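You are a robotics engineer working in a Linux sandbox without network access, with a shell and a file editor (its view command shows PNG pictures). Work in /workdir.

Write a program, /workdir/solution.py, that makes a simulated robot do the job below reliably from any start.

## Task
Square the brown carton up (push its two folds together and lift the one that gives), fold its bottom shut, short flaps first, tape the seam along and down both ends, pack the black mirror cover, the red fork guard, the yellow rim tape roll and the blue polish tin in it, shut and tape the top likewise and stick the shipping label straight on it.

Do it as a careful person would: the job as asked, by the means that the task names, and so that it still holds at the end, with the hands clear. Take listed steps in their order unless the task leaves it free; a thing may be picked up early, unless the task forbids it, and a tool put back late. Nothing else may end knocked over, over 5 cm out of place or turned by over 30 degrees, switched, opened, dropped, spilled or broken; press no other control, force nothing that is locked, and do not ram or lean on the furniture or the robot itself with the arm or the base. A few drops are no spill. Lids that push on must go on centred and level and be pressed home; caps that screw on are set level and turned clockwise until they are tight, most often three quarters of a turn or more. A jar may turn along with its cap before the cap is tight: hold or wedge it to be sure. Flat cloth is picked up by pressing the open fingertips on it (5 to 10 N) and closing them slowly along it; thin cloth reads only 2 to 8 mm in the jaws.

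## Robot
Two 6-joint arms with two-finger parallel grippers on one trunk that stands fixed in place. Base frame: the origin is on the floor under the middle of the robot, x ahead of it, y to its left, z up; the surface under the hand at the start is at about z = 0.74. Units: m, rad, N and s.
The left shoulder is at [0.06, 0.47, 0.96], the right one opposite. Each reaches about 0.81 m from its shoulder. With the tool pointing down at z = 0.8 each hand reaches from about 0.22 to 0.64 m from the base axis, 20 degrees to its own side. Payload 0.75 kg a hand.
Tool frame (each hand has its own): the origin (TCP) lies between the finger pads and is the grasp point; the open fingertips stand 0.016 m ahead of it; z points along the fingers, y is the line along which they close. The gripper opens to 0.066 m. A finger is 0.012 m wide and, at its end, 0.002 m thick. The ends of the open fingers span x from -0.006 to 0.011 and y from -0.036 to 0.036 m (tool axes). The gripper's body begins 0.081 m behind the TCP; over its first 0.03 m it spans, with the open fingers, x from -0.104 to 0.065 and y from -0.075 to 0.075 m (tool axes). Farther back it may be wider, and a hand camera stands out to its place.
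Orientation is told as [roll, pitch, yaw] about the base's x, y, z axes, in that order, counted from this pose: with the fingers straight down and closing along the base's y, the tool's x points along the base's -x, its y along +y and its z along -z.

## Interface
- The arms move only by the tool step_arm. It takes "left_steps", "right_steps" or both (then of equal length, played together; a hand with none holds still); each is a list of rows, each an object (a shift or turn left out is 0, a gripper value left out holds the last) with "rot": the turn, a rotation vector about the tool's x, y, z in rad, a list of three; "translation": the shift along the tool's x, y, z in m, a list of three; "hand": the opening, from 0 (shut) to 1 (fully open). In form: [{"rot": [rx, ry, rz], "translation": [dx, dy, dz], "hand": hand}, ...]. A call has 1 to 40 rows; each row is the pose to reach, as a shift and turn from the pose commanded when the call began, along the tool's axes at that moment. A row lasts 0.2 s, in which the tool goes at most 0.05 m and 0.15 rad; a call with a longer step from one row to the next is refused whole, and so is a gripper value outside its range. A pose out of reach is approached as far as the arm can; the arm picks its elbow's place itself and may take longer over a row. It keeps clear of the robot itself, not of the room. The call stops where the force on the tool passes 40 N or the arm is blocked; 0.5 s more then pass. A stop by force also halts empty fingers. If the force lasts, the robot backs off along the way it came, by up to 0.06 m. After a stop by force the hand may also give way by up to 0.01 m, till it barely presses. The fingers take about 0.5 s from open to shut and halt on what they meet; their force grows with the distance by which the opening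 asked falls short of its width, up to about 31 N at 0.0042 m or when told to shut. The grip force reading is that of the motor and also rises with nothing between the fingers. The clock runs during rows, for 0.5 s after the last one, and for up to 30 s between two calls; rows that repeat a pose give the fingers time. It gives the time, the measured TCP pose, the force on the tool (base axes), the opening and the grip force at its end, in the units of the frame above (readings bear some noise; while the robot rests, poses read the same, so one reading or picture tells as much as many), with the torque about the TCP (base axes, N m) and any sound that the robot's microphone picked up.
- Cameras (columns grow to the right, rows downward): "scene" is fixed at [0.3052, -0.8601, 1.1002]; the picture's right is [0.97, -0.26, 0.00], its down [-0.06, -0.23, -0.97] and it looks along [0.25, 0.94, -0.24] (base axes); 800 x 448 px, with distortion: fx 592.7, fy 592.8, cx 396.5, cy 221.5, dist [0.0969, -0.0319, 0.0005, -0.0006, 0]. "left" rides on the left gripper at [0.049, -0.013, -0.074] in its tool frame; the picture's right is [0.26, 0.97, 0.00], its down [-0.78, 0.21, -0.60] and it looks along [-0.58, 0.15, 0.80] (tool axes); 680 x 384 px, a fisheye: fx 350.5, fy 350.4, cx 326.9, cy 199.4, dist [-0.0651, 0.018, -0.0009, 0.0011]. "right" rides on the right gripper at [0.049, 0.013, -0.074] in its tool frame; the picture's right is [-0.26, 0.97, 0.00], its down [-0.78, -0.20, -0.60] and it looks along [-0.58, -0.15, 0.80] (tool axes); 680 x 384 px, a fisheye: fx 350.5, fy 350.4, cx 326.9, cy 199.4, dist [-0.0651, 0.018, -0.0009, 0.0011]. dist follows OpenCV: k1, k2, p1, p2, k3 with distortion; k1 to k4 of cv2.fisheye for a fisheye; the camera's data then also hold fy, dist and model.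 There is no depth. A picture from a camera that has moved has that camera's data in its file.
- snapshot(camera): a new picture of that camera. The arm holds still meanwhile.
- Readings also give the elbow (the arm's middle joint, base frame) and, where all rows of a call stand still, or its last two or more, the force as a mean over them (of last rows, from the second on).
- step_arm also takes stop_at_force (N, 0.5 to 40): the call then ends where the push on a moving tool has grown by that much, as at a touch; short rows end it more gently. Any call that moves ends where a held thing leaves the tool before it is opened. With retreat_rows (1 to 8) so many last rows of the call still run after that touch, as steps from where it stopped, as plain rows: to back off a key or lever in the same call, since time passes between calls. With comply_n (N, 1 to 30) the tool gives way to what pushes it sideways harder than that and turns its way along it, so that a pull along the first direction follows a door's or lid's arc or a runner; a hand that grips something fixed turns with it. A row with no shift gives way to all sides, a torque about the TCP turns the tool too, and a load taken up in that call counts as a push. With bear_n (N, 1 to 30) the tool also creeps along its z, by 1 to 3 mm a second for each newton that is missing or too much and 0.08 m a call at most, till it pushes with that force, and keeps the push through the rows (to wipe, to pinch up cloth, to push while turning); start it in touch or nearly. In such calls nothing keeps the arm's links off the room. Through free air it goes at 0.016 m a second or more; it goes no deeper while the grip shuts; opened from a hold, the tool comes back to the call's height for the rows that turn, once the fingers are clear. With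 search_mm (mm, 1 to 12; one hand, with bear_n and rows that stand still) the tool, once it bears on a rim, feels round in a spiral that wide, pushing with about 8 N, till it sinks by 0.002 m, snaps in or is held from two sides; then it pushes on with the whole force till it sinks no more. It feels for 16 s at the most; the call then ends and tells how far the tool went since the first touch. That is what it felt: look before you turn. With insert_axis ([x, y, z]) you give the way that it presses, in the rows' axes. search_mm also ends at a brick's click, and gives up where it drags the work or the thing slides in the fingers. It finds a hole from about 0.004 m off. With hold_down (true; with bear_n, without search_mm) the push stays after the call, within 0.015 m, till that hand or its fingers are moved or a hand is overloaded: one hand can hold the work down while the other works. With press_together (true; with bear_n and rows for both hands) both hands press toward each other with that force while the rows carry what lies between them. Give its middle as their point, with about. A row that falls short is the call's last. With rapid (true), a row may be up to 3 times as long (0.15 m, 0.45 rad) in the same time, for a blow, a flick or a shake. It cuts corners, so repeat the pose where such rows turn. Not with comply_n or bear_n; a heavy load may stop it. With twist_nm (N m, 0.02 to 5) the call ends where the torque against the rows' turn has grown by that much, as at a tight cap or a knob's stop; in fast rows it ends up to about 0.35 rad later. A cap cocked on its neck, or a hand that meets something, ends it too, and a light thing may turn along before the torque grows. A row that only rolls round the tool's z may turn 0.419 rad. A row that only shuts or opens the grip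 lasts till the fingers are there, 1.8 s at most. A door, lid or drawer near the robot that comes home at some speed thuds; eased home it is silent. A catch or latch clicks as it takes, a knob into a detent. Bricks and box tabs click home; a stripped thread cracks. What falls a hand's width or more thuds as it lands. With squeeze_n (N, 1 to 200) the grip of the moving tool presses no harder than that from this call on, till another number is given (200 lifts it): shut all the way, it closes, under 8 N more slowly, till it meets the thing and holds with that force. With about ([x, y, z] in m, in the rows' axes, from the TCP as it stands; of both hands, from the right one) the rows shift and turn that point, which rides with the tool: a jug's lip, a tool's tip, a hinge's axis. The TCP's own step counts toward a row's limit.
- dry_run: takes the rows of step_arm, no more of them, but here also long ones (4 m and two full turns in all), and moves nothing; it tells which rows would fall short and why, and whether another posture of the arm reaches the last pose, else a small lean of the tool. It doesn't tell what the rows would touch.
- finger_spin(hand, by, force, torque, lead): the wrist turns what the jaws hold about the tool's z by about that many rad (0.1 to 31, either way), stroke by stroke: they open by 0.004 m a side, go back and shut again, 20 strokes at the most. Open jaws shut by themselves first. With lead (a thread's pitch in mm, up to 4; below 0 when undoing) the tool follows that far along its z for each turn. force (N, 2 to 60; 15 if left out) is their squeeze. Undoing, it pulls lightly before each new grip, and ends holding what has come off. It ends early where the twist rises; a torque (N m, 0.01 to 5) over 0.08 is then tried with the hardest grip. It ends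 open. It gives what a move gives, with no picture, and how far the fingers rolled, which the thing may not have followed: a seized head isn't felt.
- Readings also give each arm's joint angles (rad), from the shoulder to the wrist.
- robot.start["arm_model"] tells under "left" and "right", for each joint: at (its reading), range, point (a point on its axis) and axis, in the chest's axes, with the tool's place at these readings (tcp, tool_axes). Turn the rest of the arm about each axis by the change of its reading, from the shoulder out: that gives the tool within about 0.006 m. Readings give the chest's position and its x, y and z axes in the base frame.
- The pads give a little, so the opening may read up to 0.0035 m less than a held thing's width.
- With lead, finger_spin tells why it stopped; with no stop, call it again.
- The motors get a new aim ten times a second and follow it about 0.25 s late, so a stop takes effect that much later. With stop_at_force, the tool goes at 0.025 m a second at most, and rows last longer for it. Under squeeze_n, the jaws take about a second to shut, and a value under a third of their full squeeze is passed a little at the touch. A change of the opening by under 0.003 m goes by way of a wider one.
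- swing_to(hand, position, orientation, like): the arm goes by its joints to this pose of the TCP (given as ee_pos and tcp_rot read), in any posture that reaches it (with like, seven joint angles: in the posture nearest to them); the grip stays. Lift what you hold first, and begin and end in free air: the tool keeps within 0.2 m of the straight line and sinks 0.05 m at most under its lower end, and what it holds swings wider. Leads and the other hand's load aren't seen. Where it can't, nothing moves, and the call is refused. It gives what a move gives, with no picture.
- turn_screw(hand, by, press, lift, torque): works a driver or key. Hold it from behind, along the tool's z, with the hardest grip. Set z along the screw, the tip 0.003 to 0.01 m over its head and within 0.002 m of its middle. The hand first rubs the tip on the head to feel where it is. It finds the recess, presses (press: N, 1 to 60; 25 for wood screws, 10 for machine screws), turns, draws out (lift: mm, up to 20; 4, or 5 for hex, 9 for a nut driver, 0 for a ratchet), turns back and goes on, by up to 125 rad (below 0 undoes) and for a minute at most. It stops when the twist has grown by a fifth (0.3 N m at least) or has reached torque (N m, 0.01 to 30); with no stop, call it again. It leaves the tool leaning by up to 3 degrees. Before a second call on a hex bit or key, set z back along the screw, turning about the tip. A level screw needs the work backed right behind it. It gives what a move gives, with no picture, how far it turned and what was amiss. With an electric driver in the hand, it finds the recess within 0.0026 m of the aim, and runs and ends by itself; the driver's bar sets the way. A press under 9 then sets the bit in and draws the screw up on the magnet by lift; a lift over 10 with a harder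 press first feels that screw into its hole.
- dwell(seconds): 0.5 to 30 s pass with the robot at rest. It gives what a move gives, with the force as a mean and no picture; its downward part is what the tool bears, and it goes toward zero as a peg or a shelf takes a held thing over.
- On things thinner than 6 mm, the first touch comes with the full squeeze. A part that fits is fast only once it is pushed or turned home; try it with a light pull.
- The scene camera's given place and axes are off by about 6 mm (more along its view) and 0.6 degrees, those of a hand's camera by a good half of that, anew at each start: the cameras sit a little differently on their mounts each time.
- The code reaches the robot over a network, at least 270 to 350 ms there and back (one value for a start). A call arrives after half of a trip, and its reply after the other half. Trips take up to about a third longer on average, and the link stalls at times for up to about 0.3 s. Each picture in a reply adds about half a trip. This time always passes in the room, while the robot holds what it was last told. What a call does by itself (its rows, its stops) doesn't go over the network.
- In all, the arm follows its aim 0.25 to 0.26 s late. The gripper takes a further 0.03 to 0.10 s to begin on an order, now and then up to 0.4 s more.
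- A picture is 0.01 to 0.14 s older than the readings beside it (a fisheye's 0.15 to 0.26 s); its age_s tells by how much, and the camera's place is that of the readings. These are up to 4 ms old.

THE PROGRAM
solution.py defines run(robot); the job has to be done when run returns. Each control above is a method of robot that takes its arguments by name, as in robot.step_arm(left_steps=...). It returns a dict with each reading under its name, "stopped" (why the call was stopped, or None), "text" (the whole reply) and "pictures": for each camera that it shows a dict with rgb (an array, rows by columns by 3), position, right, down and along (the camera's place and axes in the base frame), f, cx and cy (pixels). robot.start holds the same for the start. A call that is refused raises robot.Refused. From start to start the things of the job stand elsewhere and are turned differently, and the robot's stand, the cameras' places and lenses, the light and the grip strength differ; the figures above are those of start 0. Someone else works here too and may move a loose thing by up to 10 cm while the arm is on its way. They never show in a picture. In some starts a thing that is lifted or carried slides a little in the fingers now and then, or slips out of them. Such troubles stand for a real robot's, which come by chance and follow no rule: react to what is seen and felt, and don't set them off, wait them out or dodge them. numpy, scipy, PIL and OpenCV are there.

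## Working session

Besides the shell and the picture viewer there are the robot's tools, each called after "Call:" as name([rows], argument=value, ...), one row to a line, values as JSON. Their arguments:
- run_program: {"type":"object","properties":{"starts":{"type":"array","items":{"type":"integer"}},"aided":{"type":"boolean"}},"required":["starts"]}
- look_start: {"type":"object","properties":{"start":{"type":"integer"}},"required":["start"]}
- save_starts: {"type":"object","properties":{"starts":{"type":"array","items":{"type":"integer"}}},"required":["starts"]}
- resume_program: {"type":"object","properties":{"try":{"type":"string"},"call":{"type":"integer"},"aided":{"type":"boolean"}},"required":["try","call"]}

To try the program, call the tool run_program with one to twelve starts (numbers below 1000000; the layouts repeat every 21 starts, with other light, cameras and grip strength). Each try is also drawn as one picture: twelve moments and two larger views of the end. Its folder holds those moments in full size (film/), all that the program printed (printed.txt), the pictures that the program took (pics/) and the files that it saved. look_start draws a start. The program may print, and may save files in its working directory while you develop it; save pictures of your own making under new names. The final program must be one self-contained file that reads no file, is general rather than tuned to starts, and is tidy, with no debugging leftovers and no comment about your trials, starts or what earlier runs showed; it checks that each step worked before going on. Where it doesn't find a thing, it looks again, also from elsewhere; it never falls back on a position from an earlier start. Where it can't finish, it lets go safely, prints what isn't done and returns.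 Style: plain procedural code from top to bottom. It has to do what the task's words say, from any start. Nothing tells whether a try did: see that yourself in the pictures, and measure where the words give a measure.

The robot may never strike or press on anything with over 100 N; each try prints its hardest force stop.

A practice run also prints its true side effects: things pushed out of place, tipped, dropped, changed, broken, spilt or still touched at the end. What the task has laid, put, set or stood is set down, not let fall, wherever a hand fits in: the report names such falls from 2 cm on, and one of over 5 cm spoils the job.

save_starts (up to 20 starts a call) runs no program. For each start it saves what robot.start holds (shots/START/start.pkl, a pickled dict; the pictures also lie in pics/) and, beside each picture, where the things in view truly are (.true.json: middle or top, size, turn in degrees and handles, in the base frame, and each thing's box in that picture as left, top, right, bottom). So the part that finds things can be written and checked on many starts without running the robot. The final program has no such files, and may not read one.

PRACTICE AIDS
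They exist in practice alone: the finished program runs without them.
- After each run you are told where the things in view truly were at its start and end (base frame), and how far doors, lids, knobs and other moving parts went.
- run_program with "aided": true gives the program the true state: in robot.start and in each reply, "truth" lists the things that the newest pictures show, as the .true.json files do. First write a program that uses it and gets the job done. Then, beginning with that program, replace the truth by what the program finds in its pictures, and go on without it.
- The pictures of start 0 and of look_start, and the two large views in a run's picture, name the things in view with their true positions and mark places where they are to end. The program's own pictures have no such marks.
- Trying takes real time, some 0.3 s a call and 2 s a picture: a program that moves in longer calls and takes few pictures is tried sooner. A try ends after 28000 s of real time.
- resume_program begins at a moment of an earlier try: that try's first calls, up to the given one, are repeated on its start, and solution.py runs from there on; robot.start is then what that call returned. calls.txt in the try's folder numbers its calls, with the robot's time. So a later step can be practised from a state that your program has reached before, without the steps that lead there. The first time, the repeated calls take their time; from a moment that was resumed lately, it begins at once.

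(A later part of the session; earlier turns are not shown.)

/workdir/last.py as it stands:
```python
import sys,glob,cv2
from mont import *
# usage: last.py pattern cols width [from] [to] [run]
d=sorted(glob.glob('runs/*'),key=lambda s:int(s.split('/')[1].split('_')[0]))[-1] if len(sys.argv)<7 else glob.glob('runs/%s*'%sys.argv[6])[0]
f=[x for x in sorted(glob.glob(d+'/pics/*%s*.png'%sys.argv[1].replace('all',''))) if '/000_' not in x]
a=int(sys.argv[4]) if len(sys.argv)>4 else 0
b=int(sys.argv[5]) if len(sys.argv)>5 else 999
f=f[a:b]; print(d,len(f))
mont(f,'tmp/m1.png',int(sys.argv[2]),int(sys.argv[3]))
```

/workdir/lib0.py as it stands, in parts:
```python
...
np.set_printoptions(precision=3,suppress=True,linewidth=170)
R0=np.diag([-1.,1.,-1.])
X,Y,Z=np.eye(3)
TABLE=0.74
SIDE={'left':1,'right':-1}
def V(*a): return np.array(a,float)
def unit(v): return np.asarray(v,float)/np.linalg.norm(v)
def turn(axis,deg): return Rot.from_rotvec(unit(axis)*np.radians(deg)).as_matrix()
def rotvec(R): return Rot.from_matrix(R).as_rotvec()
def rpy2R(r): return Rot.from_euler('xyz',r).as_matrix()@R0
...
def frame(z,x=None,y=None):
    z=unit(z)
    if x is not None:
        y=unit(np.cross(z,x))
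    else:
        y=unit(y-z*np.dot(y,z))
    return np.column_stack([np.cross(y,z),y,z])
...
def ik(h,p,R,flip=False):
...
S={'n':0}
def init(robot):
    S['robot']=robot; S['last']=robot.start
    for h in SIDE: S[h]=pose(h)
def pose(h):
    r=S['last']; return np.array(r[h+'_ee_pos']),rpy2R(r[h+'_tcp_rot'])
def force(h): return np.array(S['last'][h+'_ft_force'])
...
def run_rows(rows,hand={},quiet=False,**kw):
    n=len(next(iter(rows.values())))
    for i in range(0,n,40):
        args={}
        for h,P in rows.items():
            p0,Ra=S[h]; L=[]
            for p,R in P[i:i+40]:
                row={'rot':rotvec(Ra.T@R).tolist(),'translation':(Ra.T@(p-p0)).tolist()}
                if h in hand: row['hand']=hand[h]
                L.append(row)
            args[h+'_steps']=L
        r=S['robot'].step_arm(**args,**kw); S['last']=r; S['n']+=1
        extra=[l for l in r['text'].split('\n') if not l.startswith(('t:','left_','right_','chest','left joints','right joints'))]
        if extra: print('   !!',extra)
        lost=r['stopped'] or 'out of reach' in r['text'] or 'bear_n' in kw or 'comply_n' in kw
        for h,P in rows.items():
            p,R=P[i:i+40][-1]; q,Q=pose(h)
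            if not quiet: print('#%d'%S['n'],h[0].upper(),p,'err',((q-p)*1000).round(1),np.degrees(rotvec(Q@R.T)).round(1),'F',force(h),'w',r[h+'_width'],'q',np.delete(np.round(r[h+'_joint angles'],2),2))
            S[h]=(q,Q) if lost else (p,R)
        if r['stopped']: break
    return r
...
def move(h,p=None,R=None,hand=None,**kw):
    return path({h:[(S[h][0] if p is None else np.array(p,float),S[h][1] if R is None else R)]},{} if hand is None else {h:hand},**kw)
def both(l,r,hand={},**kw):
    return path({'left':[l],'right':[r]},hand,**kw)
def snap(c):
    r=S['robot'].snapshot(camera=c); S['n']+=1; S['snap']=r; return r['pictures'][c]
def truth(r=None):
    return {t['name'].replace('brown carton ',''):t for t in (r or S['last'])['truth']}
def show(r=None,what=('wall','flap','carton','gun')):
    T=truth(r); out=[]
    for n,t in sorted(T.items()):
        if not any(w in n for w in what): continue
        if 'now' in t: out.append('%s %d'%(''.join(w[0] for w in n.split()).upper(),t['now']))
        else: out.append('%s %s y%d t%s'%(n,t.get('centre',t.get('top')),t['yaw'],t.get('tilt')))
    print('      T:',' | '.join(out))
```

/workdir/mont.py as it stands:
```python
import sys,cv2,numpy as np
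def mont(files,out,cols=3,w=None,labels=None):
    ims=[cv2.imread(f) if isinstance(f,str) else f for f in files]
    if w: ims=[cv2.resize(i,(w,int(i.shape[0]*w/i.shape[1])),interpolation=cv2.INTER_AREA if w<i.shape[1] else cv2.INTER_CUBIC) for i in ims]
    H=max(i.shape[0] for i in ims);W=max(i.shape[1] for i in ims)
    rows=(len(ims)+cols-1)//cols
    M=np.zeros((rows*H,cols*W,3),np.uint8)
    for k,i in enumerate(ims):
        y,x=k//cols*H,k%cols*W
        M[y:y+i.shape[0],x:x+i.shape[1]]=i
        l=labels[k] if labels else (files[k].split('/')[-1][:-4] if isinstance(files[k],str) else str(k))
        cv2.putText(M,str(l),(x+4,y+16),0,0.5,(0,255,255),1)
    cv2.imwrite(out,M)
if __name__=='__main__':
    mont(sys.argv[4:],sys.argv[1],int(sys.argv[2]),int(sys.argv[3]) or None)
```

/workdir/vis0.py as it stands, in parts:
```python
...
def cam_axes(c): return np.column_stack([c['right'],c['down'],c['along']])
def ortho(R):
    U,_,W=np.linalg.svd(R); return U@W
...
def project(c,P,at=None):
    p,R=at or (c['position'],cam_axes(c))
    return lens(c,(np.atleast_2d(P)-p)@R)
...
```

View /workdir/tmp/m1.png

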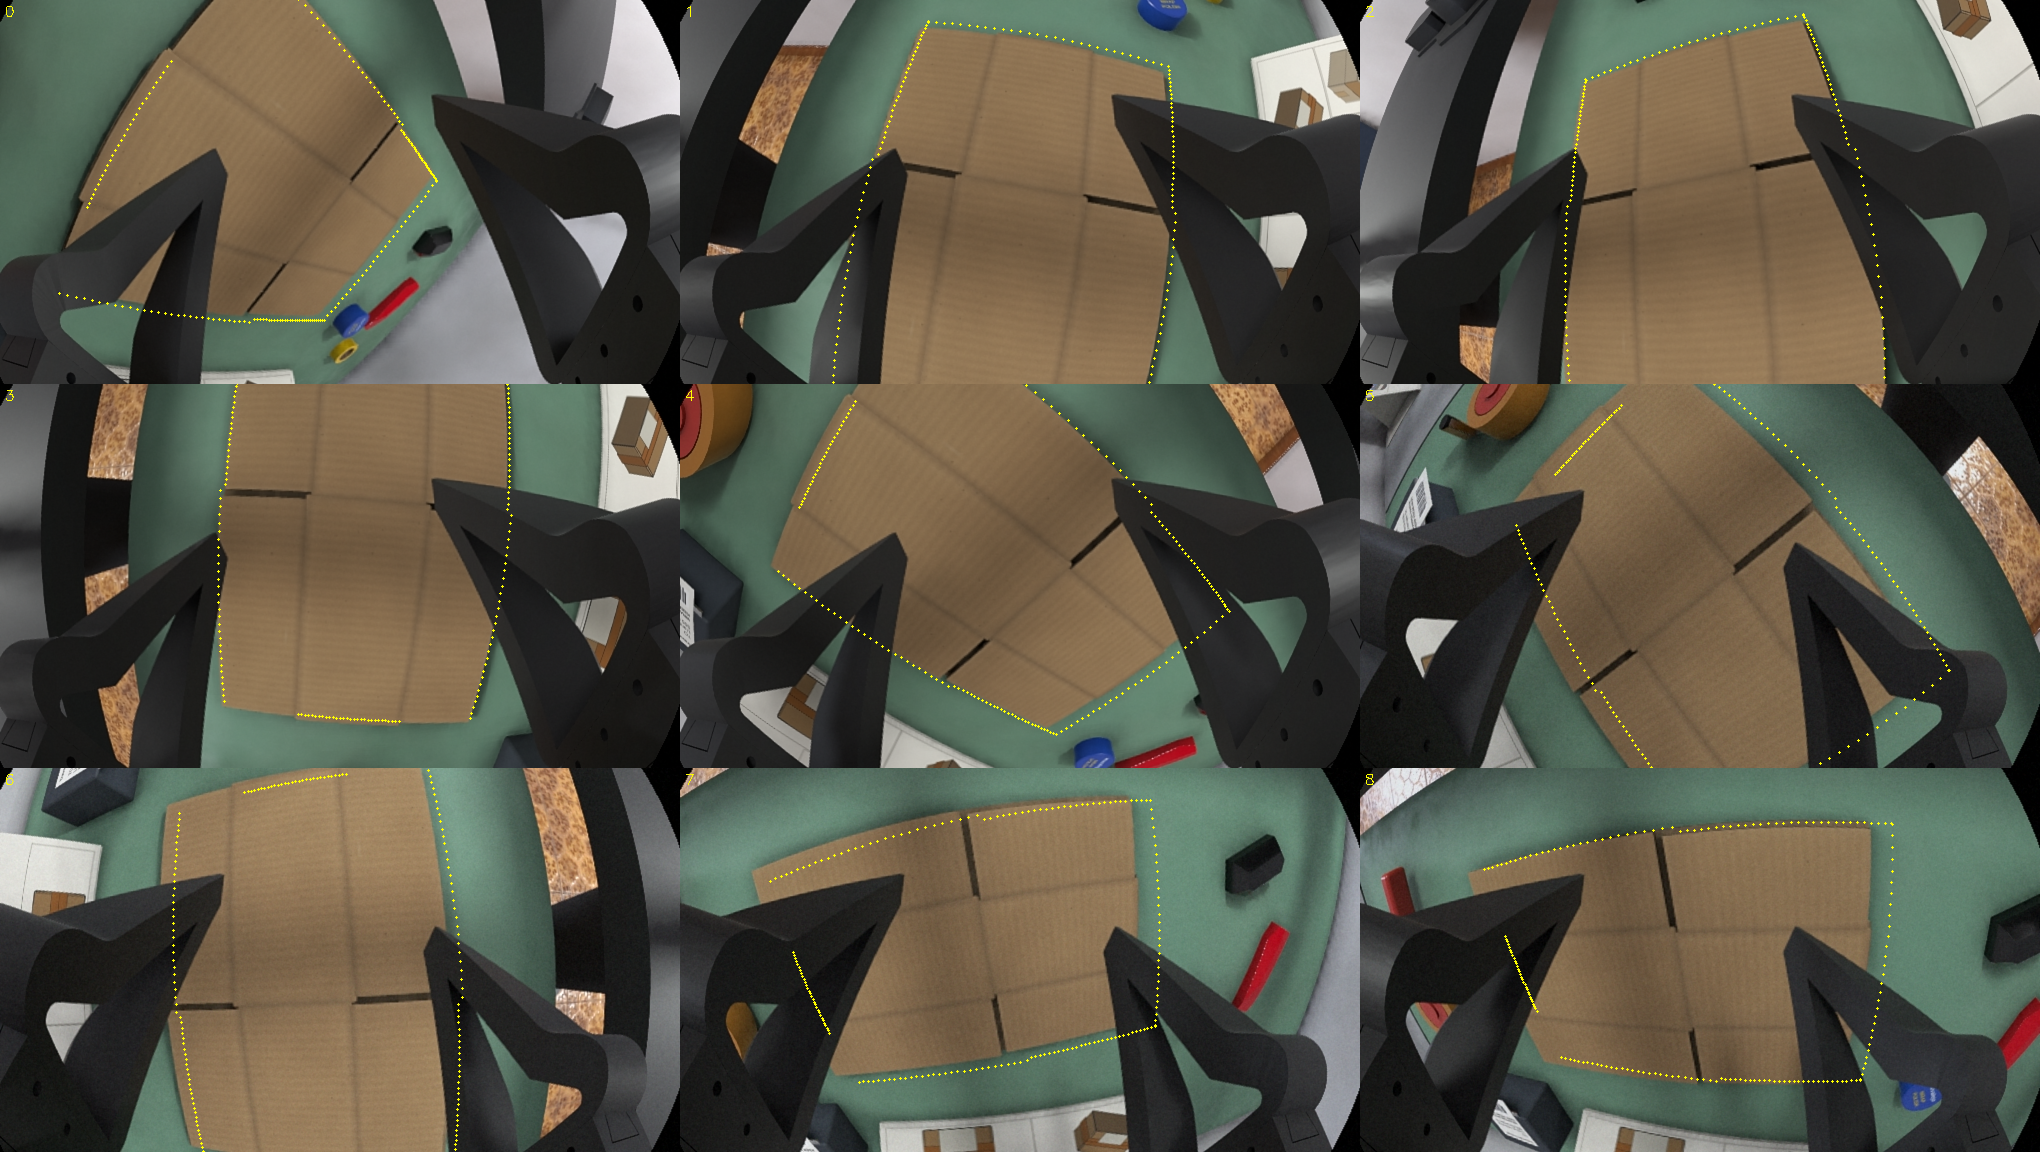

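```bash
cd /workdir; cat > t1.py <<'E'
from lib0 import *
exec(open('vis0.py').read())
from mont import mont
import sys
D=pickle.load(open(sys.argv[1]+'/cal.pkl','rb')); T=D['T']
c=T['brown carton']; O=V(*c['centre']); O[2]=0
u=unit((V(*T['back wall']['centre'])-V(*c['centre']))*V(1,1,0)); w=np.cross(Z,u)
u=turn(Z,c['yaw'])@X; w=np.cross(Z,u)
def W(a,b,z): return O+u*a+w*b+Z*z
def model(d):
    sh,lg,l0,r0,r1,s0,s1=d
    L=[]
    for s in (1,-1):
        L+=[(W(-.098,s*sh,.7475),W(.038,s*sh,.752),w*s,1),(W(.052,s*lg,.7528),W(.245,s*lg,.7528),w*s,1),
            (W(l0,s*.055,.7472),W(l0,s*.118,.7472),-u,1),(W(r1,s*.058,.7528),W(r1,s*.12,.7528),u,1),
            (W(s0,s*.058,.752),W(s0,s*.118,.752),u,0),(W(s1,s*.058,.7528),W(s1,s*.118,.7528),-u,0)]
    L+=[(W(r0,-.045,.7528),W(r0,.045,.7528),u,1)]
    P=[];N=[];K=[];G=[]
    for a,b,n,k in L:
        m=int(np.linalg.norm(b-a)/0.0052)
        m={True:12,False:m}[m<14]; m=26 if 20<m<30 else (36 if m>30 else (16 if m>12 else 12))
        P+=list(np.linspace(a,b,m)); N+=[n]*m;K+=[k]*m; G+=[unit(b-a)]*m
    return np.array(P),np.array(N),np.array(K),np.array(G)
d0=V(.1225,.1265,-.103,.255,.252,.042,.048)
def edges(c,at,P,N,K,G,rng):
    im=cv2.GaussianBlur(c['rgb'].astype(np.float32),(0,0),0.8)
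    q=project(c,P,at); t=project(c,P+G*1e-3,at)-q; n=t[:,::-1]*V(1,-1); n/=np.linalg.norm(n,axis=1)[:,None]
    n*=np.sign(((project(c,P+N*1e-3,at)-q)*n).sum(1))[:,None]
    s=np.arange(-rng-6,rng+6.1,0.5); xy=(q[:,None]+n[:,None]*s[None,:,None]).astype(np.float32)
    v=cv2.remap(im,xy[...,0],xy[...,1],cv2.INTER_LINEAR,borderValue=0)
    r=v[...,0]; g=np.zeros_like(r); g[:,2:-2]=r[:,:-4]-r[:,4:]
    tot=v.sum(2)+1; ch=(v[...,0]-v[...,1])/tot
    brown=(ch>0.04)&(tot>180); green=(ch<-0.04)&(tot>100)
    ok=np.roll(brown,5,1)&np.roll(brown,10,1)&np.where(K[:,None]==1,np.roll(green,-6,1)|np.roll(green,-12,1),np.roll(brown,-18,1)|np.roll(brown,-26,1))
    g2=g*ok; g2[:,:12]=0; g2[:,-12:]=0
    i=g2.argmax(1); k=np.arange(len(P)); good=g2[k,i]>12
    i=np.clip(i,1,len(s)-2); a,b,cc=g[k,i-1],g[k,i],g[k,i+1]; o=np.clip((a-cc)/(2*(a-2*b+cc)-1e-6),-1,1)
    return q+n*(s[i]+0.5*o)[:,None],n,good
def apply(at,x): return at[0]+x[:3],Rot.from_rotvec(x[3:6]).as_matrix()@at[1]
P,N,K,G=model(d0); ims=[]; obs=[]
for e in D['log']:
    c=e['pic']; at0=(c['position'],ortho(cam_axes(c))); x=np.zeros(6)
    for rng in (30,20,10,5,3):
        q,n,good=edges(c,apply(at0,x),P,N,K,G,rng)
        if rng>10: good&=K==1
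        f=lambda x: np.r_[((project(c,P[good],apply(at0,x))-q[good])*n[good]).sum(1),x[:3]*30,x[3:]*10]
        x=least_squares(f,x,loss='cauchy',f_scale=rng/6).x
    r=f(x)[:-6]; obs.append((e,at0,x,q,n,good))
    im=c['rgb'][:,:,::-1].copy()
    for p in project(c,P[good],apply(at0,x)): cv2.circle(im,(int(p[0]),int(p[1])),1,(0,255,255),-1)
    ims.append(im)
# joint dims
def f(z):
    P=model(z[:7])[0]; o=[]
    for k,(e,at0,x,q,n,good) in enumerate(obs):
        y=z[7+6*k:13+6*k]; o+=[((project(e['pic'],P[good],apply(at0,y))-q[good])*n[good]).sum(1),y[:3]*30,y[3:]*10]
    o.append((z[:7]-d0)*V(3e4,3e3,3e4,3e4,1e3,1e3,1e3)); return np.concatenate(o)
z=least_squares(f,np.r_[d0,np.concatenate([o[2] for o in obs])],loss='cauchy',f_scale=0.7,max_nfev=15).x
print('dims',z[:7]*1000,'rms',np.median(abs(f(z))))
out=[]
for k,(e,at0,x,q,n,good) in enumerate(obs):
    y=z[7+6*k:13+6*k]; h=e['h']; p=V(*e['last'][h+'_ee_pos']); R=rpy2R(e['last'][h+'_tcp_rot'])
    at=apply(at0,y); dR=at[1]@at0[1].T; tcp=at[0]+dR@(p-at0[0])
    print(h[0],good.sum(),'tcp mm',((tcp-p)*1000).round(1),'rot base',np.degrees(y[3:]).round(1),'tool',np.degrees(R.T@y[3:]).round(1),np.delete(np.round(e['last'][h+'_joint angles'],2),2))
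    out.append(dict(h=h,e=e,q=q[good],n=n[good],P=model(z[:7])[0][good],at0=at0,y=y))
pickle.dump(out,open(sys.argv[1]+'/obs.pkl','wb'))
mont(ims[::3][:9],'tmp/m1.png',3,None)
E
python3 t1.py runs/007_start6;python3 t1.py runs/007_start4 | cut -c1-90
```

```text
dims [ 123.036  126.587 -103.     255.059  251.151   41.208   47.077] rms 0.1394257041810011
r 190 tcp mm [1.2 5.6 1.9] rot base [ 0.9 -0.7  0. ] tool [ 0.1 -0.9 -0.7] [ 0.51  0.6   1.42  0.65  1.35 -0.84]
r 173 tcp mm [-0.3  6.2  3.4] rot base [ 0.7 -0.6  0.2] tool [ 0.6 -0.6 -0.5] [ 0.57  0.53  1.5   0.39  1.05 -1.24]
r 184 tcp mm [-0.7  7.7  3.2] rot base [ 0.9 -0.4  0.3] tool [ 0.1 -1.  -0.4] [ 0.75  0.35  1.68  0.18  0.99 -0.62]
r 116 tcp mm [0.  0.3 0.6] rot base [ 1.1 -1.1 -0.4] tool [-1.3  0.5 -0.7] [0.68 0.72 1.17 0.92 1.   1.35]
r 140 tcp mm [-2.6 -1.3  0.3] rot base [ 0.9 -1.3 -0.6] tool [-1.2  0.8 -0.9] [0.54 0.94 0.73 0.94 1.34 1.87]
r 197 tcp mm [2.8 3.7 1.5] rot base [ 0.8 -0.9 -0. ] tool [-0.2 -0.9 -0.8] [ 0.51  0.39  1.88  0.96  1.04 -0.7 ]
r 101 tcp mm [-2.2 -0.9  0.3] rot base [ 0.9 -1.3 -0.6] tool [-1.2  0.8 -0.9] [0.55 0.95 0.84 1.04 1.2  1.74]
r 150 tcp mm [-3.2  2.2  2.7] rot base [ 0.2 -1.  -0.3] tool [ 0.1  1.1 -0.4] [0.7  0.52 1.58 0.78 0.43 3.06]
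r 150 tcp mm [-3.5  2.4  2.7] rot base [ 0.3 -1.1 -0.4] tool [ 0.1  1.1 -0.3] [0.7  0.52 1.58 0.78 0.43 3.06]
r 142 tcp mm [-2.   0.2  1.6] rot base [ 1.2 -0.9  0. ] tool [-1.1  0.8 -0.5] [0.83 0.97 0.43 0.35 1.51 2.07]
r 162 tcp mm [-2.6  8.3  3. ] rot base [1.1 0.3 0.5] tool [-1.1 -0.6 -0.2] [ 1.24  0.43  1.51 -0.27  1.17  0.61]
r 138 tcp mm [-0.5  0.4  0.6] rot base [ 1.1 -1.2 -0.4] tool [-1.4  0.4 -0.8] [0.64 0.71 1.04 0.85 1.2  1.42]
r 146 tcp mm [-1.   6.8  2.5] rot base [1.2 0.1 0.5] tool [-0.7 -0.9 -0.5] [ 0.96  0.75  0.94 -0.02  1.54 -0.04]
r 174 tcp mm [ 0.8  0.7 -0.2] rot base [ 0.7 -1.2 -0.6] tool [-1.3 -0.3 -0.8] [0.56 0.33 1.81 1.29 0.94 0.52]
l 159 tcp mm [1.5 3.7 0.8] rot base [ 4.9 -0.1  2.3] tool [-2.3  2.2 -4.3] [ 0.63  0.96  0.56  0.38  1.98 -0.16]
l 146 tcp mm [-7.4  2.1 -3.3] rot base [ 2.4  2.6 -0.3] tool [-2.9  0.4 -1.9] [0.6  0.43 1.69 0.98 0.9  0.56]
l 142 tcp mm [-0.9  0.8  1.1] rot base [1.1 0.5 1.7] tool [-0.9 -1.3 -1.3] [ 1.02  0.48  1.45 -0.07  0.72  1.96]
l 112 tcp mm [-4.2  0.7 -3.3] rot base [3.  1.5 1.1] tool [-1.4 -2.5 -2.1] [0.68 0.67 1.16 0.64 1.05 1.65]
l 138 tcp mm [-2.1  0.5 -1.1] rot base [1.8 2.5 0.5] tool [-2.3 -1.3 -1.8] [0.79 0.39 1.6  0.64 0.65 1.59]
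l 146 tcp mm [-1.   3.8 -1.3] rot base [4.6 1.7 1.1] tool [ 0.5  3.6 -3.5] [ 0.32  0.78  1.11  0.5   1.6  -1.25]
l 153 tcp mm [-8.4  0.7 -4.3] rot base [ 2.5  3.3 -1.1] tool [-3.4  0.3 -2.5] [0.42 0.38 1.77 1.18 1.1  0.49]
l 189 tcp mm [0.6 3.3 2.1] rot base [ 3.4 -1.7  2.9] tool [-3.2 -0.2 -3.6] [0.92 0.68 0.9  0.09 1.72 0.52]
l 127 tcp mm [-2.   0.2 -3.4] rot base [3.6 1.4 1.9] tool [-0.8 -2.9 -3. ] [0.64 0.92 0.61 0.62 1.42 1.84]
l 136 tcp mm [-4.4  3.6 -1.7] rot base [2.3 1.3 0.9] tool [-2.4  0.  -1.5] [0.82 0.45 1.63 0.51 0.79 0.79]
l 168 tcp mm [-1.9  5.4 -1.2] rot base [3.  0.3 1.5] tool [-2.6  0.9 -1.8] [0.81 0.33 1.68 0.31 1.03 0.25]
l 107 tcp mm [-4.9  0.1 -1.8] rot base [1.  0.6 0.9] tool [-0.3 -1.3 -0.7] [0.9  0.47 1.58 0.13 0.47 2.26]
l 127 tcp mm [-2.6  1.9 -2.6] rot base [3.8 1.2 1.5] tool [-1.9 -2.4 -2.9] [0.65 0.8  0.92 0.61 1.39 1.45]
l 119 tcp mm [-3.2 -0.1 -4.8] rot base [3.6 2.7 0.5] tool [-2.  -2.6 -3.1] [0.48 0.8  0.97 0.87 1.33 1.55]
dims [ 123.045  126.559 -102.9    254.999  251.141   41.288   47.143] rms 0.14400110686072
r 193 tcp mm [1.6 2.5 7.2] rot base [ 1.8  0.3 -0.8] tool [-1.  -1.8 -0. ] [ 0.52  0.54  1
r 175 tcp mm [-0.6  1.4  5.2] rot base [ 1.5  0.5 -0.5] tool [-0.3 -1.6  0.5] [ 0.57  0.47
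r 163 tcp mm [-1.5  1.9  4.3] rot base [ 1.4  0.8 -0.5] tool [-1.1 -1.1  0.6] [ 0.76  0.29
r 125 tcp mm [ 5.1 -4.1  4.9] rot base [ 1.1  0.9 -0.4] tool [0.1 1.1 0.9] [0.95 0.57 1.32
r 108 tcp mm [ 6.3 -3.3  5.2] rot base [ 1.5  0.3 -0.7] tool [-0.9  1.3  0.5] [0.7  0.64 1
r 139 tcp mm [ 5.3 -4.7  4.8] rot base [ 1.8  0.1 -0.5] tool [-0.2  1.8 -0.1] [0.54 0.82 0
r 196 tcp mm [4.6 1.2 7.1] rot base [ 1.5 -0.  -1.1] tool [-1.1 -1.4  0.4] [ 0.52  0.34  1
r 101 tcp mm [ 6.9 -4.2  4.8] rot base [ 1.6  0.2 -0.5] tool [-0.2  1.7  0.1] [0.55 0.85 1
r 148 tcp mm [ 2.4 -5.9  1.9] rot base [ 1.   0.6 -0.6] tool [0.7 0.1 1.2] [0.72 0.46 1.67
r 152 tcp mm [ 2.5 -5.7  1.6] rot base [ 1.   0.6 -0.6] tool [0.7 0.1 1.2] [0.72 0.45 1.68
r 144 tcp mm [ 4.6 -2.8  5.1] rot base [1.4 1.  0.2] tool [0.5 1.7 0.1] [0.85 0.79 0.78 0.
r 126 tcp mm [ 5.4 -3.1  5.6] rot base [ 1.6  0.2 -0.5] tool [-0.9  1.4  0.2] [0.65 0.64 1
r 143 tcp mm [-0.9  1.7  4.4] rot base [1.3 1.5 0. ] tool [-2.  -0.3 -0.2] [ 0.98  0.66  1
r 156 tcp mm [0.1 1.7 5.6] rot base [1.6 1.3 0.4] tool [-1.8 -0.7 -0.8] [ 0.86  0.92  0.56
l 127 tcp mm [2.3 4.5 6.9] rot base [1.2 0.6 4.1] tool [ 0.8 -0.5 -4.2] [ 0.67  0.88  0.71
l 110 tcp mm [2.1 5.1 7.7] rot base [0.  3.4 3.8] tool [ 0.7  0.  -5. ] [0.65 0.4  1.74 1.
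l 128 tcp mm [-1.5  1.5  6.7] rot base [-1.5  2.5  4.5] tool [-0.4  0.3 -5.4] [ 1.06  0.47
l 85 tcp mm [1.5 3.  8.7] rot base [-0.2  3.   3.9] tool [ 0.2  0.6 -4.9] [0.72 0.64 1.21 
l 145 tcp mm [1.  3.6 7.8] rot base [-1.   3.3  3.9] tool [ 0.1  0.4 -5.2] [0.84 0.37 1.61
l 102 tcp mm [2.5 6.2 5.9] rot base [1.  1.3 4.5] tool [-0.5 -1.2 -4.6] [ 0.35  0.72  1.22
l 103 tcp mm [4.1 6.6 7.4] rot base [0.1 4.  2.9] tool [ 0.8  0.2 -4.9] [0.46 0.34 1.82 1.
l 166 tcp mm [-1.6  2.   6.9] rot base [0.3 0.1 4.6] tool [ 0.6  0.2 -4.5] [0.96 0.65 0.95
l 99 tcp mm [1.7 3.2 8.7] rot base [0.2 2.9 3.6] tool [-0.   0.8 -4.6] [0.67 0.85 0.74 0.6
l 124 tcp mm [6.1 3.5 8.1] rot base [-0.4  3.6  4.7] tool [ 0.3  1.1 -5.8] [0.87 0.43 1.66
l 168 tcp mm [4.3 3.9 6.7] rot base [-0.1  2.2  4.7] tool [ 0.9  0.4 -5.1] [0.86 0.3  1.71
l 86 tcp mm [2.2 2.4 6.8] rot base [-1.7  3.2  4.3] tool [-0.5 -0.  -5.6] [0.95 0.45 1.6  
l 92 tcp mm [2.3 2.7 8.8] rot base [0.6 2.7 3.9] tool [ 0.2  0.8 -4.7] [0.69 0.75 0.99 0.6
l 40 tcp mm [ 15.2  68.4 -40.8] rot base [-14.5   5.2   0.5] tool [-0.3 15.4 -0.4] [0.52 0
```

```bash
cd /workdir; cat >> lib0.py <<'E'
def rot(axis,a):
    c,s=np.cos(a),np.sin(a)
    return np.array([[c,-s,0],[s,c,0],[0,0,1]]) if axis=='z' else np.array([[c,0,s],[0,1,0],[-s,0,c]])
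def fk(h,q):
    s=SIDE[h]; R=rot('z',-s*q[0])@rot('y',q[1]); p=V(0.06,0.47*s,0.96)+R@V(0.0595,0,0.3)
    R=R@rot('y',q[2]); p=p+R[:,2]*0.3
    R=R@rot('z',-s*q[3])@rot('y',q[4])@rot('z',-s*q[5])
    return p+R[:,2]*0.1997,R
def joints(h,r=None): return np.delete(np.array((r or S['last'])[h+'_joint angles']),2)
E
cat > t2.py <<'E'
from lib0 import *
exec(open('vis0.py').read())
import sys
for run in sys.argv[1:]:
  O=pickle.load(open(run+'/obs.pkl','rb'))
  for h in ('right','left'):
    E=[o for o in O if o['h']==h and len(o['q'])>70]
    for o in E:
        l=o['e']['last']; q=joints(h,l); o['j']=q; p,R=fk(h,q); pr,Rr=V(*l[h+'_ee_pos']),rpy2R(l[h+'_tcp_rot'])
        o['m']=(Rr.T@(o['at0'][0]-pr),Rr.T@o['at0'][1]); o['r']=(pr,Rr)
        o['lag']=np.clip((ik(h,*o['e']['cmd'])-q)/0.01,-1,1) if ik(h,*o['e']['cmd']) is not None else q*0
    print(h,'fk err',np.array([(fk(h,o['j'])[0]-o['r'][0])*1000 for o in E]).std(0),np.array([(fk(h,o['j'])[0]-o['r'][0])*1000 for o in E]).mean(0),'mount',np.mean([o['m'][0] for o in E],0)*1000,np.std([o['m'][0] for o in E],0)*1000)
    def grav(q):
        a=q[1]+0.196; b=q[1]+q[2]; p,R=fk(h,q); 
        Rf=rot('z',-SIDE[h]*q[0])@rot('y',b); ax4=-SIDE[h]*Rf[:,2]; ax5=Rf@rot('z',-SIDE[h]*q[3])@Y
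        t=np.cross(R[:,2],-Z)
        return V(0,np.sin(a)+0.5*np.sin(b),np.sin(b),t@ax4,t@ax5,0)
    for mode in (0,1,2,3):
        def camp(o,z):
            dq=z[:6]+(z[12:18]*grav(o['j']) if mode&1 else 0)+(z[18:24]*o['lag'] if mode&2 else 0)
            p,R=fk(h,o['j']+dq); p0,R0_=fk(h,o['j']); dR=R@R0_.T; pr,Rr=o['r']; p=pr+p-p0; R=dR@Rr
            return p+R@(o['m'][0]+z[6:9]),R@Rot.from_rotvec(z[9:12]).as_matrix()@o['m'][1]
        def f(z):
            return np.concatenate([((project(o['e']['pic'],o['P'],camp(o,z))-o['q'])*o['n']).sum(1)*0.3 for o in E]+[z[:6]/0.05,z[6:9]/0.003,z[9:12]/0.007,z[12:]/0.02])
        s=least_squares(f,np.zeros(24),loss='soft_l1',f_scale=1); z=s.x
        err=[];
        for o in E:
            a=camp(o,z); b=(o['at0'][0]+o['y'][:3],Rot.from_rotvec(o['y'][3:]).as_matrix()@o['at0'][1])
            t=lambda c:c[0]-c[1]@o['m'][1].T@o['m'][0]
            err.append(np.r_[(t(a)-t(b))*1000,np.degrees(rotvec(a[1]@b[1].T))])
        print(mode,'px %.2f'%(np.sqrt(np.mean(f(z)[:-24]**2))/0.3),'dq',np.degrees(z[:6]).round(1),'mount',(z[6:9]*1000).round(1),np.degrees(z[9:12]).round(1),'g',np.degrees(z[13:17]).round(1),'lag',np.degrees(z[18:]).round(1),'res',np.sqrt(np.mean(np.square(err),0)).round(2))
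E
python3 t2.py runs/007_start6 runs/007_start4
```

```text
right fk err [0.253 0.265 0.44 ] [ 0.008 -0.097  0.123] mount [ 48.661  12.767 -74.205] [0.447 0.277 0.213]
0 px 0.71 dq [ 0.4  0.4 -0.7  0.3 -0.4 -0.1] mount [-1.8 -0.1 -2.8] [-0.4 -0.1 -0. ] g [0. 0. 0. 0.] lag [0. 0. 0. 0. 0. 0.] res [2.14 1.41 0.78 0.29 0.46 0.2 ]
1 px 0.63 dq [ 0.4 -0.2 -0.7  0.3 -0.6 -0.1] mount [-2.1 -0.1 -1.8] [-0.4 -0.  -0. ] g [ 0.2  0.3  0.2 -0. ] lag [0. 0. 0. 0. 0. 0.] res [1.67 1.47 0.81 0.32 0.36 0.14]
2 px 0.69 dq [ 0.3  0.3 -0.6  0.3 -0.5 -0.1] mount [-2.  -0.1 -2.3] [-0.4 -0.  -0. ] g [ 0. -0. -0. -0.] lag [-0.   0.   0.   0.1  0.   0. ] res [2.05 1.4  0.72 0.29 0.43 0.19]
3 px 0.61 dq [ 0.4 -0.4 -0.6  0.3 -0.6 -0.1] mount [-2.3 -0.1 -1.6] [-0.4  0.  -0. ] g [ 0.4  0.3  0.2 -0.1] lag [-0. -0. -0. -0.  0.  0.] res [1.6  1.4  0.86 0.31 0.35 0.13]
left fk err [0.279 0.267 0.311] [-0.157  0.035  0.11 ] mount [ 47.92  -12.452 -74.213] [0.682 0.568 0.322]
0 px 0.64 dq [ 0.6 -0.3  0.3 -2.6  0.7  3.8] mount [ 0.1 -2.1 -0.6] [-0.5  0.3 -0. ] g [0. 0. 0. 0.] lag [0. 0. 0. 0. 0. 0.] res [1.98 1.16 0.73 0.3  0.47 0.11]
1 px 0.48 dq [ 0.6  0.5  0.5 -2.6  0.9  3.7] mount [ 0.4 -1.2 -1.8] [-0.3  0.3 -0. ] g [-0.3 -0.6 -0.2 -0. ] lag [0. 0. 0. 0. 0. 0.] res [1.54 1.19 0.73 0.3  0.4  0.06]
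2 px 0.57 dq [ 0.6 -0.1  0.3 -2.3  0.8  3.7] mount [ 0.3 -2.  -1.1] [-0.5  0.3 -0. ] g [-0.  0.  0.  0.] lag [ 0.   0.   0.  -0.3  0.1 -0.1] res [1.88 1.16 0.83 0.3  0.45 0.13]
3 px 0.45 dq [ 0.7  0.6  0.2 -2.4  0.9  3.8] mount [ 0.6 -1.4 -2.5] [-0.3  0.3 -0. ] g [-0.3 -0.3 -0.3  0. ] lag [ 0.   0.  -0.  -0.3  0.  -0. ] res [1.49 1.15 0.71 0.29 0.38 0.07]
right fk err [0.334 0.262 0.493] [-0.03   0.037  0.285] mount [ 48.479  13.132 -73.741] [0.555 0.327 0.211]
0 px 0.44 dq [-0.5 -0.3  0.2  1.6 -0.  -0.7] mount [-1.8  2.1 -1.5] [-0.  -0.1 -0. ] g [0. 0. 0. 0.] lag [0. 0. 0. 0. 0. 0.] res [0.83 0.86 0.52 0.22 0.19 0.08]
1 px 0.43 dq [-0.5 -0.2  0.2  1.6  0.  -0.7] mount [-1.7  2.  -1.8] [-0.  -0.1 -0. ] g [-0.  -0.1 -0.  -0.1] lag [0. 0. 0. 0. 0. 0.] res [0.73 0.82 0.51 0.21 0.17 0.08]
2 px 0.43 dq [-0.5 -0.3  0.2  1.6 -0.  -0.7] mount [-1.8  2.  -1.6] [-0.  -0.1 -0. ] g [ 0. -0. -0. -0.] lag [-0.  0.  0. -0. -0. -0.] res [0.8  0.85 0.52 0.22 0.18 0.08]
3 px 0.43 dq [-0.5 -0.2  0.1  1.6  0.  -0.7] mount [-1.7  1.9 -1.8] [-0.  -0.1 -0. ] g [-0.1  0.  -0.  -0.1] lag [ 0.  0.  0.  0. -0. -0.] res [0.75 0.8  0.51 0.21 0.17 0.08]
left fk err [0.317 0.217 0.311] [-0.003 -0.005  0.073] mount [ 49.22  -12.795 -73.065] [0.617 0.79  0.315]
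0 px 0.83 dq [-0.5  0.1 -0.1  0.9  0.   3.9] mount [ 1.7  1.2 -6.6] [-0.1  0.2 -0.1] g [0. 0. 0. 0.] lag [0. 0. 0. 0. 0. 0.] res [2.26 0.78 0.92 0.18 0.38 0.18]
1 px 0.78 dq [-0.5 -0.1 -0.4  0.9 -0.1  3.9] mount [ 1.8  1.  -6.6] [-0.2  0.1 -0.1] g [ 0.1  0.4 -0.  -0.2] lag [0. 0. 0. 0. 0. 0.] res [2.16 0.74 0.84 0.17 0.4  0.17]
2 px 0.80 dq [-0.5  0.  -0.1  0.8 -0.   4. ] mount [ 1.6  1.2 -6.4] [-0.1  0.2 -0.1] g [ 0. -0.  0. -0.] lag [-0.  -0.  -0.   0.1 -0.1  0.1] res [2.2  0.83 0.9  0.19 0.38 0.18]
3 px 0.69 dq [-0.5  0.2 -0.4  0.8  0.   3.9] mount [ 1.7  1.1 -6.9] [-0.1  0.  -0.1] g [-0.1  0.3  0.2 -0.5] lag [-0.1 -0.1 -0.1  0.4 -0.1  0. ] res [1.98 0.73 0.77 0.19 0.4  0.18]
```

```bash
cd /workdir; python3 - <<'E'
s=open('lib0.py').read()
s=s.replace("R0=np.diag","import builtins\nLOG=open('log.txt','w') if __name__!='lib0' else None\ndef print(*a):\n    builtins.print(*a,file=LOG,flush=True)\nR0=np.diag",1)
open('lib0.py','w').write(s)
E
cat > exp.py <<'E'
def run(robot):
    init(robot)
    c=truth()['brown carton']
    u=turn(Z,c['yaw'])@X   # left to right
    A=V(*c['centre'])-u*0.105; A[2]=TABLE-0.006
    C=A+u*0.358-Z*0.004; B=C-u*0.151
    el=np.radians(50)
    w=np.cross(Z,u)
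    Rl=frame(u*np.cos(el)-Z*np.sin(el),x=-w); Rr=frame(-u*np.cos(el)-Z*np.sin(el),x=-w)
    tl=Rl@V(0,0.034,0.016); tr=Rr@V(0,-0.034,0.016); W=('wall','carton')
    both((A-u*0.025+Z*0.1-tl,Rl),(C+u*0.025+Z*0.1-tr,Rr),quiet=True)
    both((A-u*0.025-tl,Rl),(C+u*0.025-tr,Rr),step=0.015)
    for d in (0.0,-0.005,-0.01,-0.015):
        both((A-u*d-tl,Rl),(C+u*d-tr,Rr),step=0.003); show(what=W)
    snap('left');snap('right')
    for th in (5,10,15,20,30,45,60):
        t=np.radians(th)
        move('right',B+(0.151*np.cos(t)-0.015)*u+0.151*np.sin(t)*Z-tr,step=0.006); 
        show(what=W)
        if th in (20,45,60): snap('scene')
    snap('left');snap('right')
E
cat lib0.py exp.py > solution.py
cat > lg <<'E'
#!/bin/bash
d=$(ls -d /workdir/runs/* | sort -t/ -k4 -n | tail -1); echo $d; cat $d/log.txt | cut -c1-${1:-200}; tail -15 $d/printed.txt
E
chmod +x lg
```

```text
(no output)
```

Call:
run_program(starts=[3], aided=true)

```text
start 3: the program ran to its end; ended at 27 s after 20 calls; force stops 0; side effects: carton right is still touched; carton back is still touched; carton left is still touched; ct polish is still touched; picture: runs/008_start3/film.png
truly, at the start (base frame, m): brown carton middle [0.38, 0.145, 0.742], turned -90.0 degrees; black mirror cover middle [0.309, 0.455, 0.755], turned -99.0 degrees; brown carton inside top [0.335, 0.145, 0.818], turned -90.0 degrees; red fork guard middle [0.476, 0.427, 0.753], turned 81.0 degrees; yellow rim tape roll middle [0.571, 0.298, 0.75], turned 113.0 degrees; blue polish tin middle [0.444, 0.308, 0.754], turned 96.0 degrees; shipping label middle [0.535, -0.185, 0.815], turned -90.0 degrees; brown carton back bottom flap middle [0.291, -0.005, 0.751], turned to 0.0 degrees (shut 90.0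, open 0.0); brown carton right bottom flap middle [0.295, -0.035, 0.744], turned to -0.0 degrees (shut 90.0, open 0.0); brown carton back wall middle [0.38, -0.005, 0.751], turned to 178.0 degrees (shut 90.0, open 0.0); brown carton right wall middle [0.38, -0.035, 0.744], turned to 2.0 degrees (shut 90.0, open 0.0); brown carton front bottom flap middle [0.291, 0.145, 0.742], turned to 0.0 degrees (shut 90.0, open 0.0); brown carton left bottom flap middle [0.295, 0.175, 0.748], turned to 0.0 degrees (shut 90.0, open 0.0); brown carton back top flap middle [0.469, -0.005, 0.751], turned to 0.0 degrees (shut 90.0, open 0.0); brown carton right top flap middle [0.465, -0.035, 0.744], turned to -0.0 degrees (shut 90.0, open 0.0); brown carton left wall middle [0.38, 0.175, 0.748], turned to 2.0 degrees (shut 90.0, open 0.0)
truly, at the end (base frame, m): brown carton middle [0.393, 0.151, 0.749], turned -85.0 degrees; black mirror cover middle [0.309, 0.455, 0.755], turned -99.0 degrees; brown carton inside top [0.349, 0.153, 0.826], turned -85.0 degrees; red fork guard middle [0.476, 0.427, 0.753], turned 81.0 degrees; yellow rim tape roll middle [0.571, 0.298, 0.75], turned 113.0 degrees; blue polish tin middle [0.449, 0.308, 0.754], turned 96.0 degrees; shipping label middle [0.535, -0.185, 0.815], turned -90.0 degrees; brown carton left wall middle [0.389, 0.199, 0.792], turned to 35.1 degrees (shut 90.0, open 0.0); brown carton left top flap middle [0.474, 0.206, 0.792], turned to 0.0 degrees (shut 90.0, open 0.0); brown carton right wall middle [0.407, -0.013, 0.805], turned to 35.1 degrees (shut 90.0, open 0.0); brown carton back wall middle [0.403, 0.035, 0.848], turned to 145.0 degrees (shut 90.0, open 0.0); brown carton left bottom flap middle [0.305, 0.191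, 0.792], turned to 0.0 degrees (shut 90.0, open 0.0); brown carton right top flap middle [0.492, -0.005, 0.805], turned to -0.0 degrees (shut 90.0, open 0.0); brown carton back top flap middle [0.492, 0.043, 0.848], turned to 0.0 degrees (shut 90.0, open 0.0); brown carton right bottom flap middle [0.323, -0.02, 0.805], turned to -0.0 degrees (shut 90.0, open 0.0); brown carton front bottom flap middle [0.305, 0.143, 0.749], turned to 0.0 degrees (shut 90.0, open 0.0)
truly, parts that move: brown carton back bottom flap turns from 90 (shut) to 0 (open) degrees: 0 at the start, 0 to 0 on the way, 0 at the end; brown carton right bottom flap turns from 90 (shut) to 0 (open) degrees: -0 at the start, -0 to -0 on the way, -0 at the end; brown carton back wall turns from 90 (shut) to 0 (open) degrees: 178 at the start, 144.5 to 178 on the way, 145 at the end; brown carton right wall turns from 90 (shut) to 0 (open) degrees: 2 at the start, 2 to 35.5 on the way, 35.1 at the end; brown carton front bottom flap turns from 90 (shut) to 0 (open) degrees: 0 at the start, 0 to 0 on the way, 0 at the end; brown carton left bottom flap turns from 90 (shut) to 0 (open) degrees: 0 at the start, 0 to 0 on the way, 0 at the end; brown carton back top flap turns from 90 (shut) to 0 (open) degrees: 0 at the start, 0 to 0 on the way, 0 at the end; brown carton right top flap turns from 90 (shut) to 0 (open) degrees: -0 at the start, -0 to -0 on the way, -0 at the end
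```

```bash
cd /workdir; ./lg 120; python3 last.py all 3 600
```

```text
/workdir/runs/008_start3
#2 L [0.38  0.259 0.768] err [2.6 3.6 5.3] [ 0.3 -0.2  0. ] F [-5.6  6.4 15.4] w 0.0655 q [ 0.24  0.5   2.17  1.24  0.71
#2 R [ 0.38  -0.117  0.764] err [ 0.2 10.9 21.6] [ 1.9 -1.3  0.2] F [-7.9 -4.9 24.2] w 0.0659 q [ 0.63  0.59  1.93  1.37
#3 L [0.38  0.234 0.768] err [11.7 18.   5.4] [ 0.2 -0.4  2.2] F [-7.3 15.6 22. ] w 0.0655 q [ 0.27  0.51  2.15  1.28  0
#3 R [ 0.38  -0.092  0.764] err [14.  -1.2 20.9] [ 1.7 -1.8 -1.3] F [-7.7 -9.4 22.2] w 0.0659 q [ 0.64  0.62  1.86  1.34
      T: BW 178 | brown carton [0.38, 0.145, 0.742] y-90 t0 | LW 2 | RW 2
#4 L [0.38  0.229 0.768] err [12.7 19.2  5.5] [ 0.2 -0.5  2.4] F [-6.  15.  18.5] w 0.0659 q [ 0.28  0.51  2.14  1.29  0
#4 R [ 0.38  -0.087  0.764] err [14.9 -1.  20.9] [ 1.8 -2.2 -1.2] F [-4.2 -9.7 21. ] w 0.0659 q [ 0.65  0.62  1.84  1.33
      T: BW 178 | brown carton [0.379, 0.151, 0.742] y-90 t0 | LW 2 | RW 2
#5 L [0.38  0.224 0.768] err [15.3 20.1  5.4] [ 0.4 -1.   2.5] F [-3.2 13.3 15.8] w 0.0659 q [ 0.29  0.52  2.13  1.3   0
#5 R [ 0.38  -0.082  0.764] err [15.7 -4.2 20.2] [ 1.6 -2.1 -1.4] F [ -6.5 -11.8  22.5] w 0.0659 q [ 0.65  0.63  1.84  1
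      T: BW 178 | brown carton [0.381, 0.152, 0.742] y-90 t0 | LW 2 | RW 2
#6 L [0.38  0.219 0.768] err [16.  25.2  5.2] [ 0.5 -0.7  3.1] F [-8.1 18.3 18.4] w 0.0659 q [ 0.3   0.52  2.13  1.3   0
#6 R [ 0.38  -0.077  0.764] err [16.6 -9.2 19.7] [ 1.3 -1.7 -1.8] F [-12.3 -20.7  29. ] w 0.0659 q [ 0.65  0.63  1.83  1
      T: BW 178 | brown carton [0.381, 0.152, 0.742] y-90 t0 | LW 2 | RW 2
#9 R [ 0.38  -0.077  0.777] err [ 15.9 -10.4   5.1] [ 0.4 -1.2 -1.8] F [ 1.2 -7.4  7.2] w 0.0659 q [ 0.66  0.63  1.82  1
      T: BW 178 | brown carton [0.382, 0.151, 0.742] y-90 t0 | LW 2 | RW 2
#10 R [ 0.38  -0.075  0.79 ] err [ 11.6 -14.1  -8.6] [-0.6  0.2 -1.7] F [ 2.7 -5.4 -2.6] w 0.0659 q [ 0.66  0.63  1.82  
      T: BW 178 | brown carton [0.381, 0.149, 0.742] y-91 t0 | LW 2 | RW 2
#11 R [ 0.38  -0.072  0.803] err [  9.3 -16.8 -13.7] [-1.1  0.9 -1.8] F [ 2.4 -7.  -4.3] w 0.0659 q [ 0.66  0.61  1.82  
      T: BW 178 | brown carton [0.38, 0.149, 0.745] y-91 t1 | LW 2 | RW 2
#12 R [ 0.38  -0.068  0.816] err [  8.  -20.5 -16.6] [-1.5  1.2 -1.8] F [-0.4 -9.4 -4.1] w 0.0659 q [ 0.66  0.58  1.82  
      T: BW 178 | brown carton [0.38, 0.149, 0.748] y-92 t3 | LW 2 | RW 2
#14 R [ 0.38  -0.057  0.84 ] err [ 14.7 -25.6 -15.7] [-1.6  1.2 -2.5] F [ -2.2 -13.6  -1.6] w 0.0659 q [ 0.67  0.54  1.7
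      T: BW 160 | brown carton [0.381, 0.149, 0.742] y-91 t0 | LW 19 | RW 19
#15 R [ 0.38  -0.033  0.871] err [ 25.1 -32.   -9.3] [-1.3  0.4 -3.3] F [ -2.6 -18.5   2.4] w 0.0659 q [0.69 0.5  1.7  0
      T: BW 144 | brown carton [0.385, 0.148, 0.742] y-89 t0 | LW 35 | RW 35
#17 R [ 0.38  -0.002  0.895] err [ 46.7 -54.2 -12.3] [-2.9 -0.8 -4.6] F [ -6.3 -35.2   2.4] w 0.0662 q [0.69 0.52 1.57 0
      T: BW 144 | brown carton [0.393, 0.15, 0.749] y-85 t4 | LW 35 | RW 35
runs/008_start3 7
```

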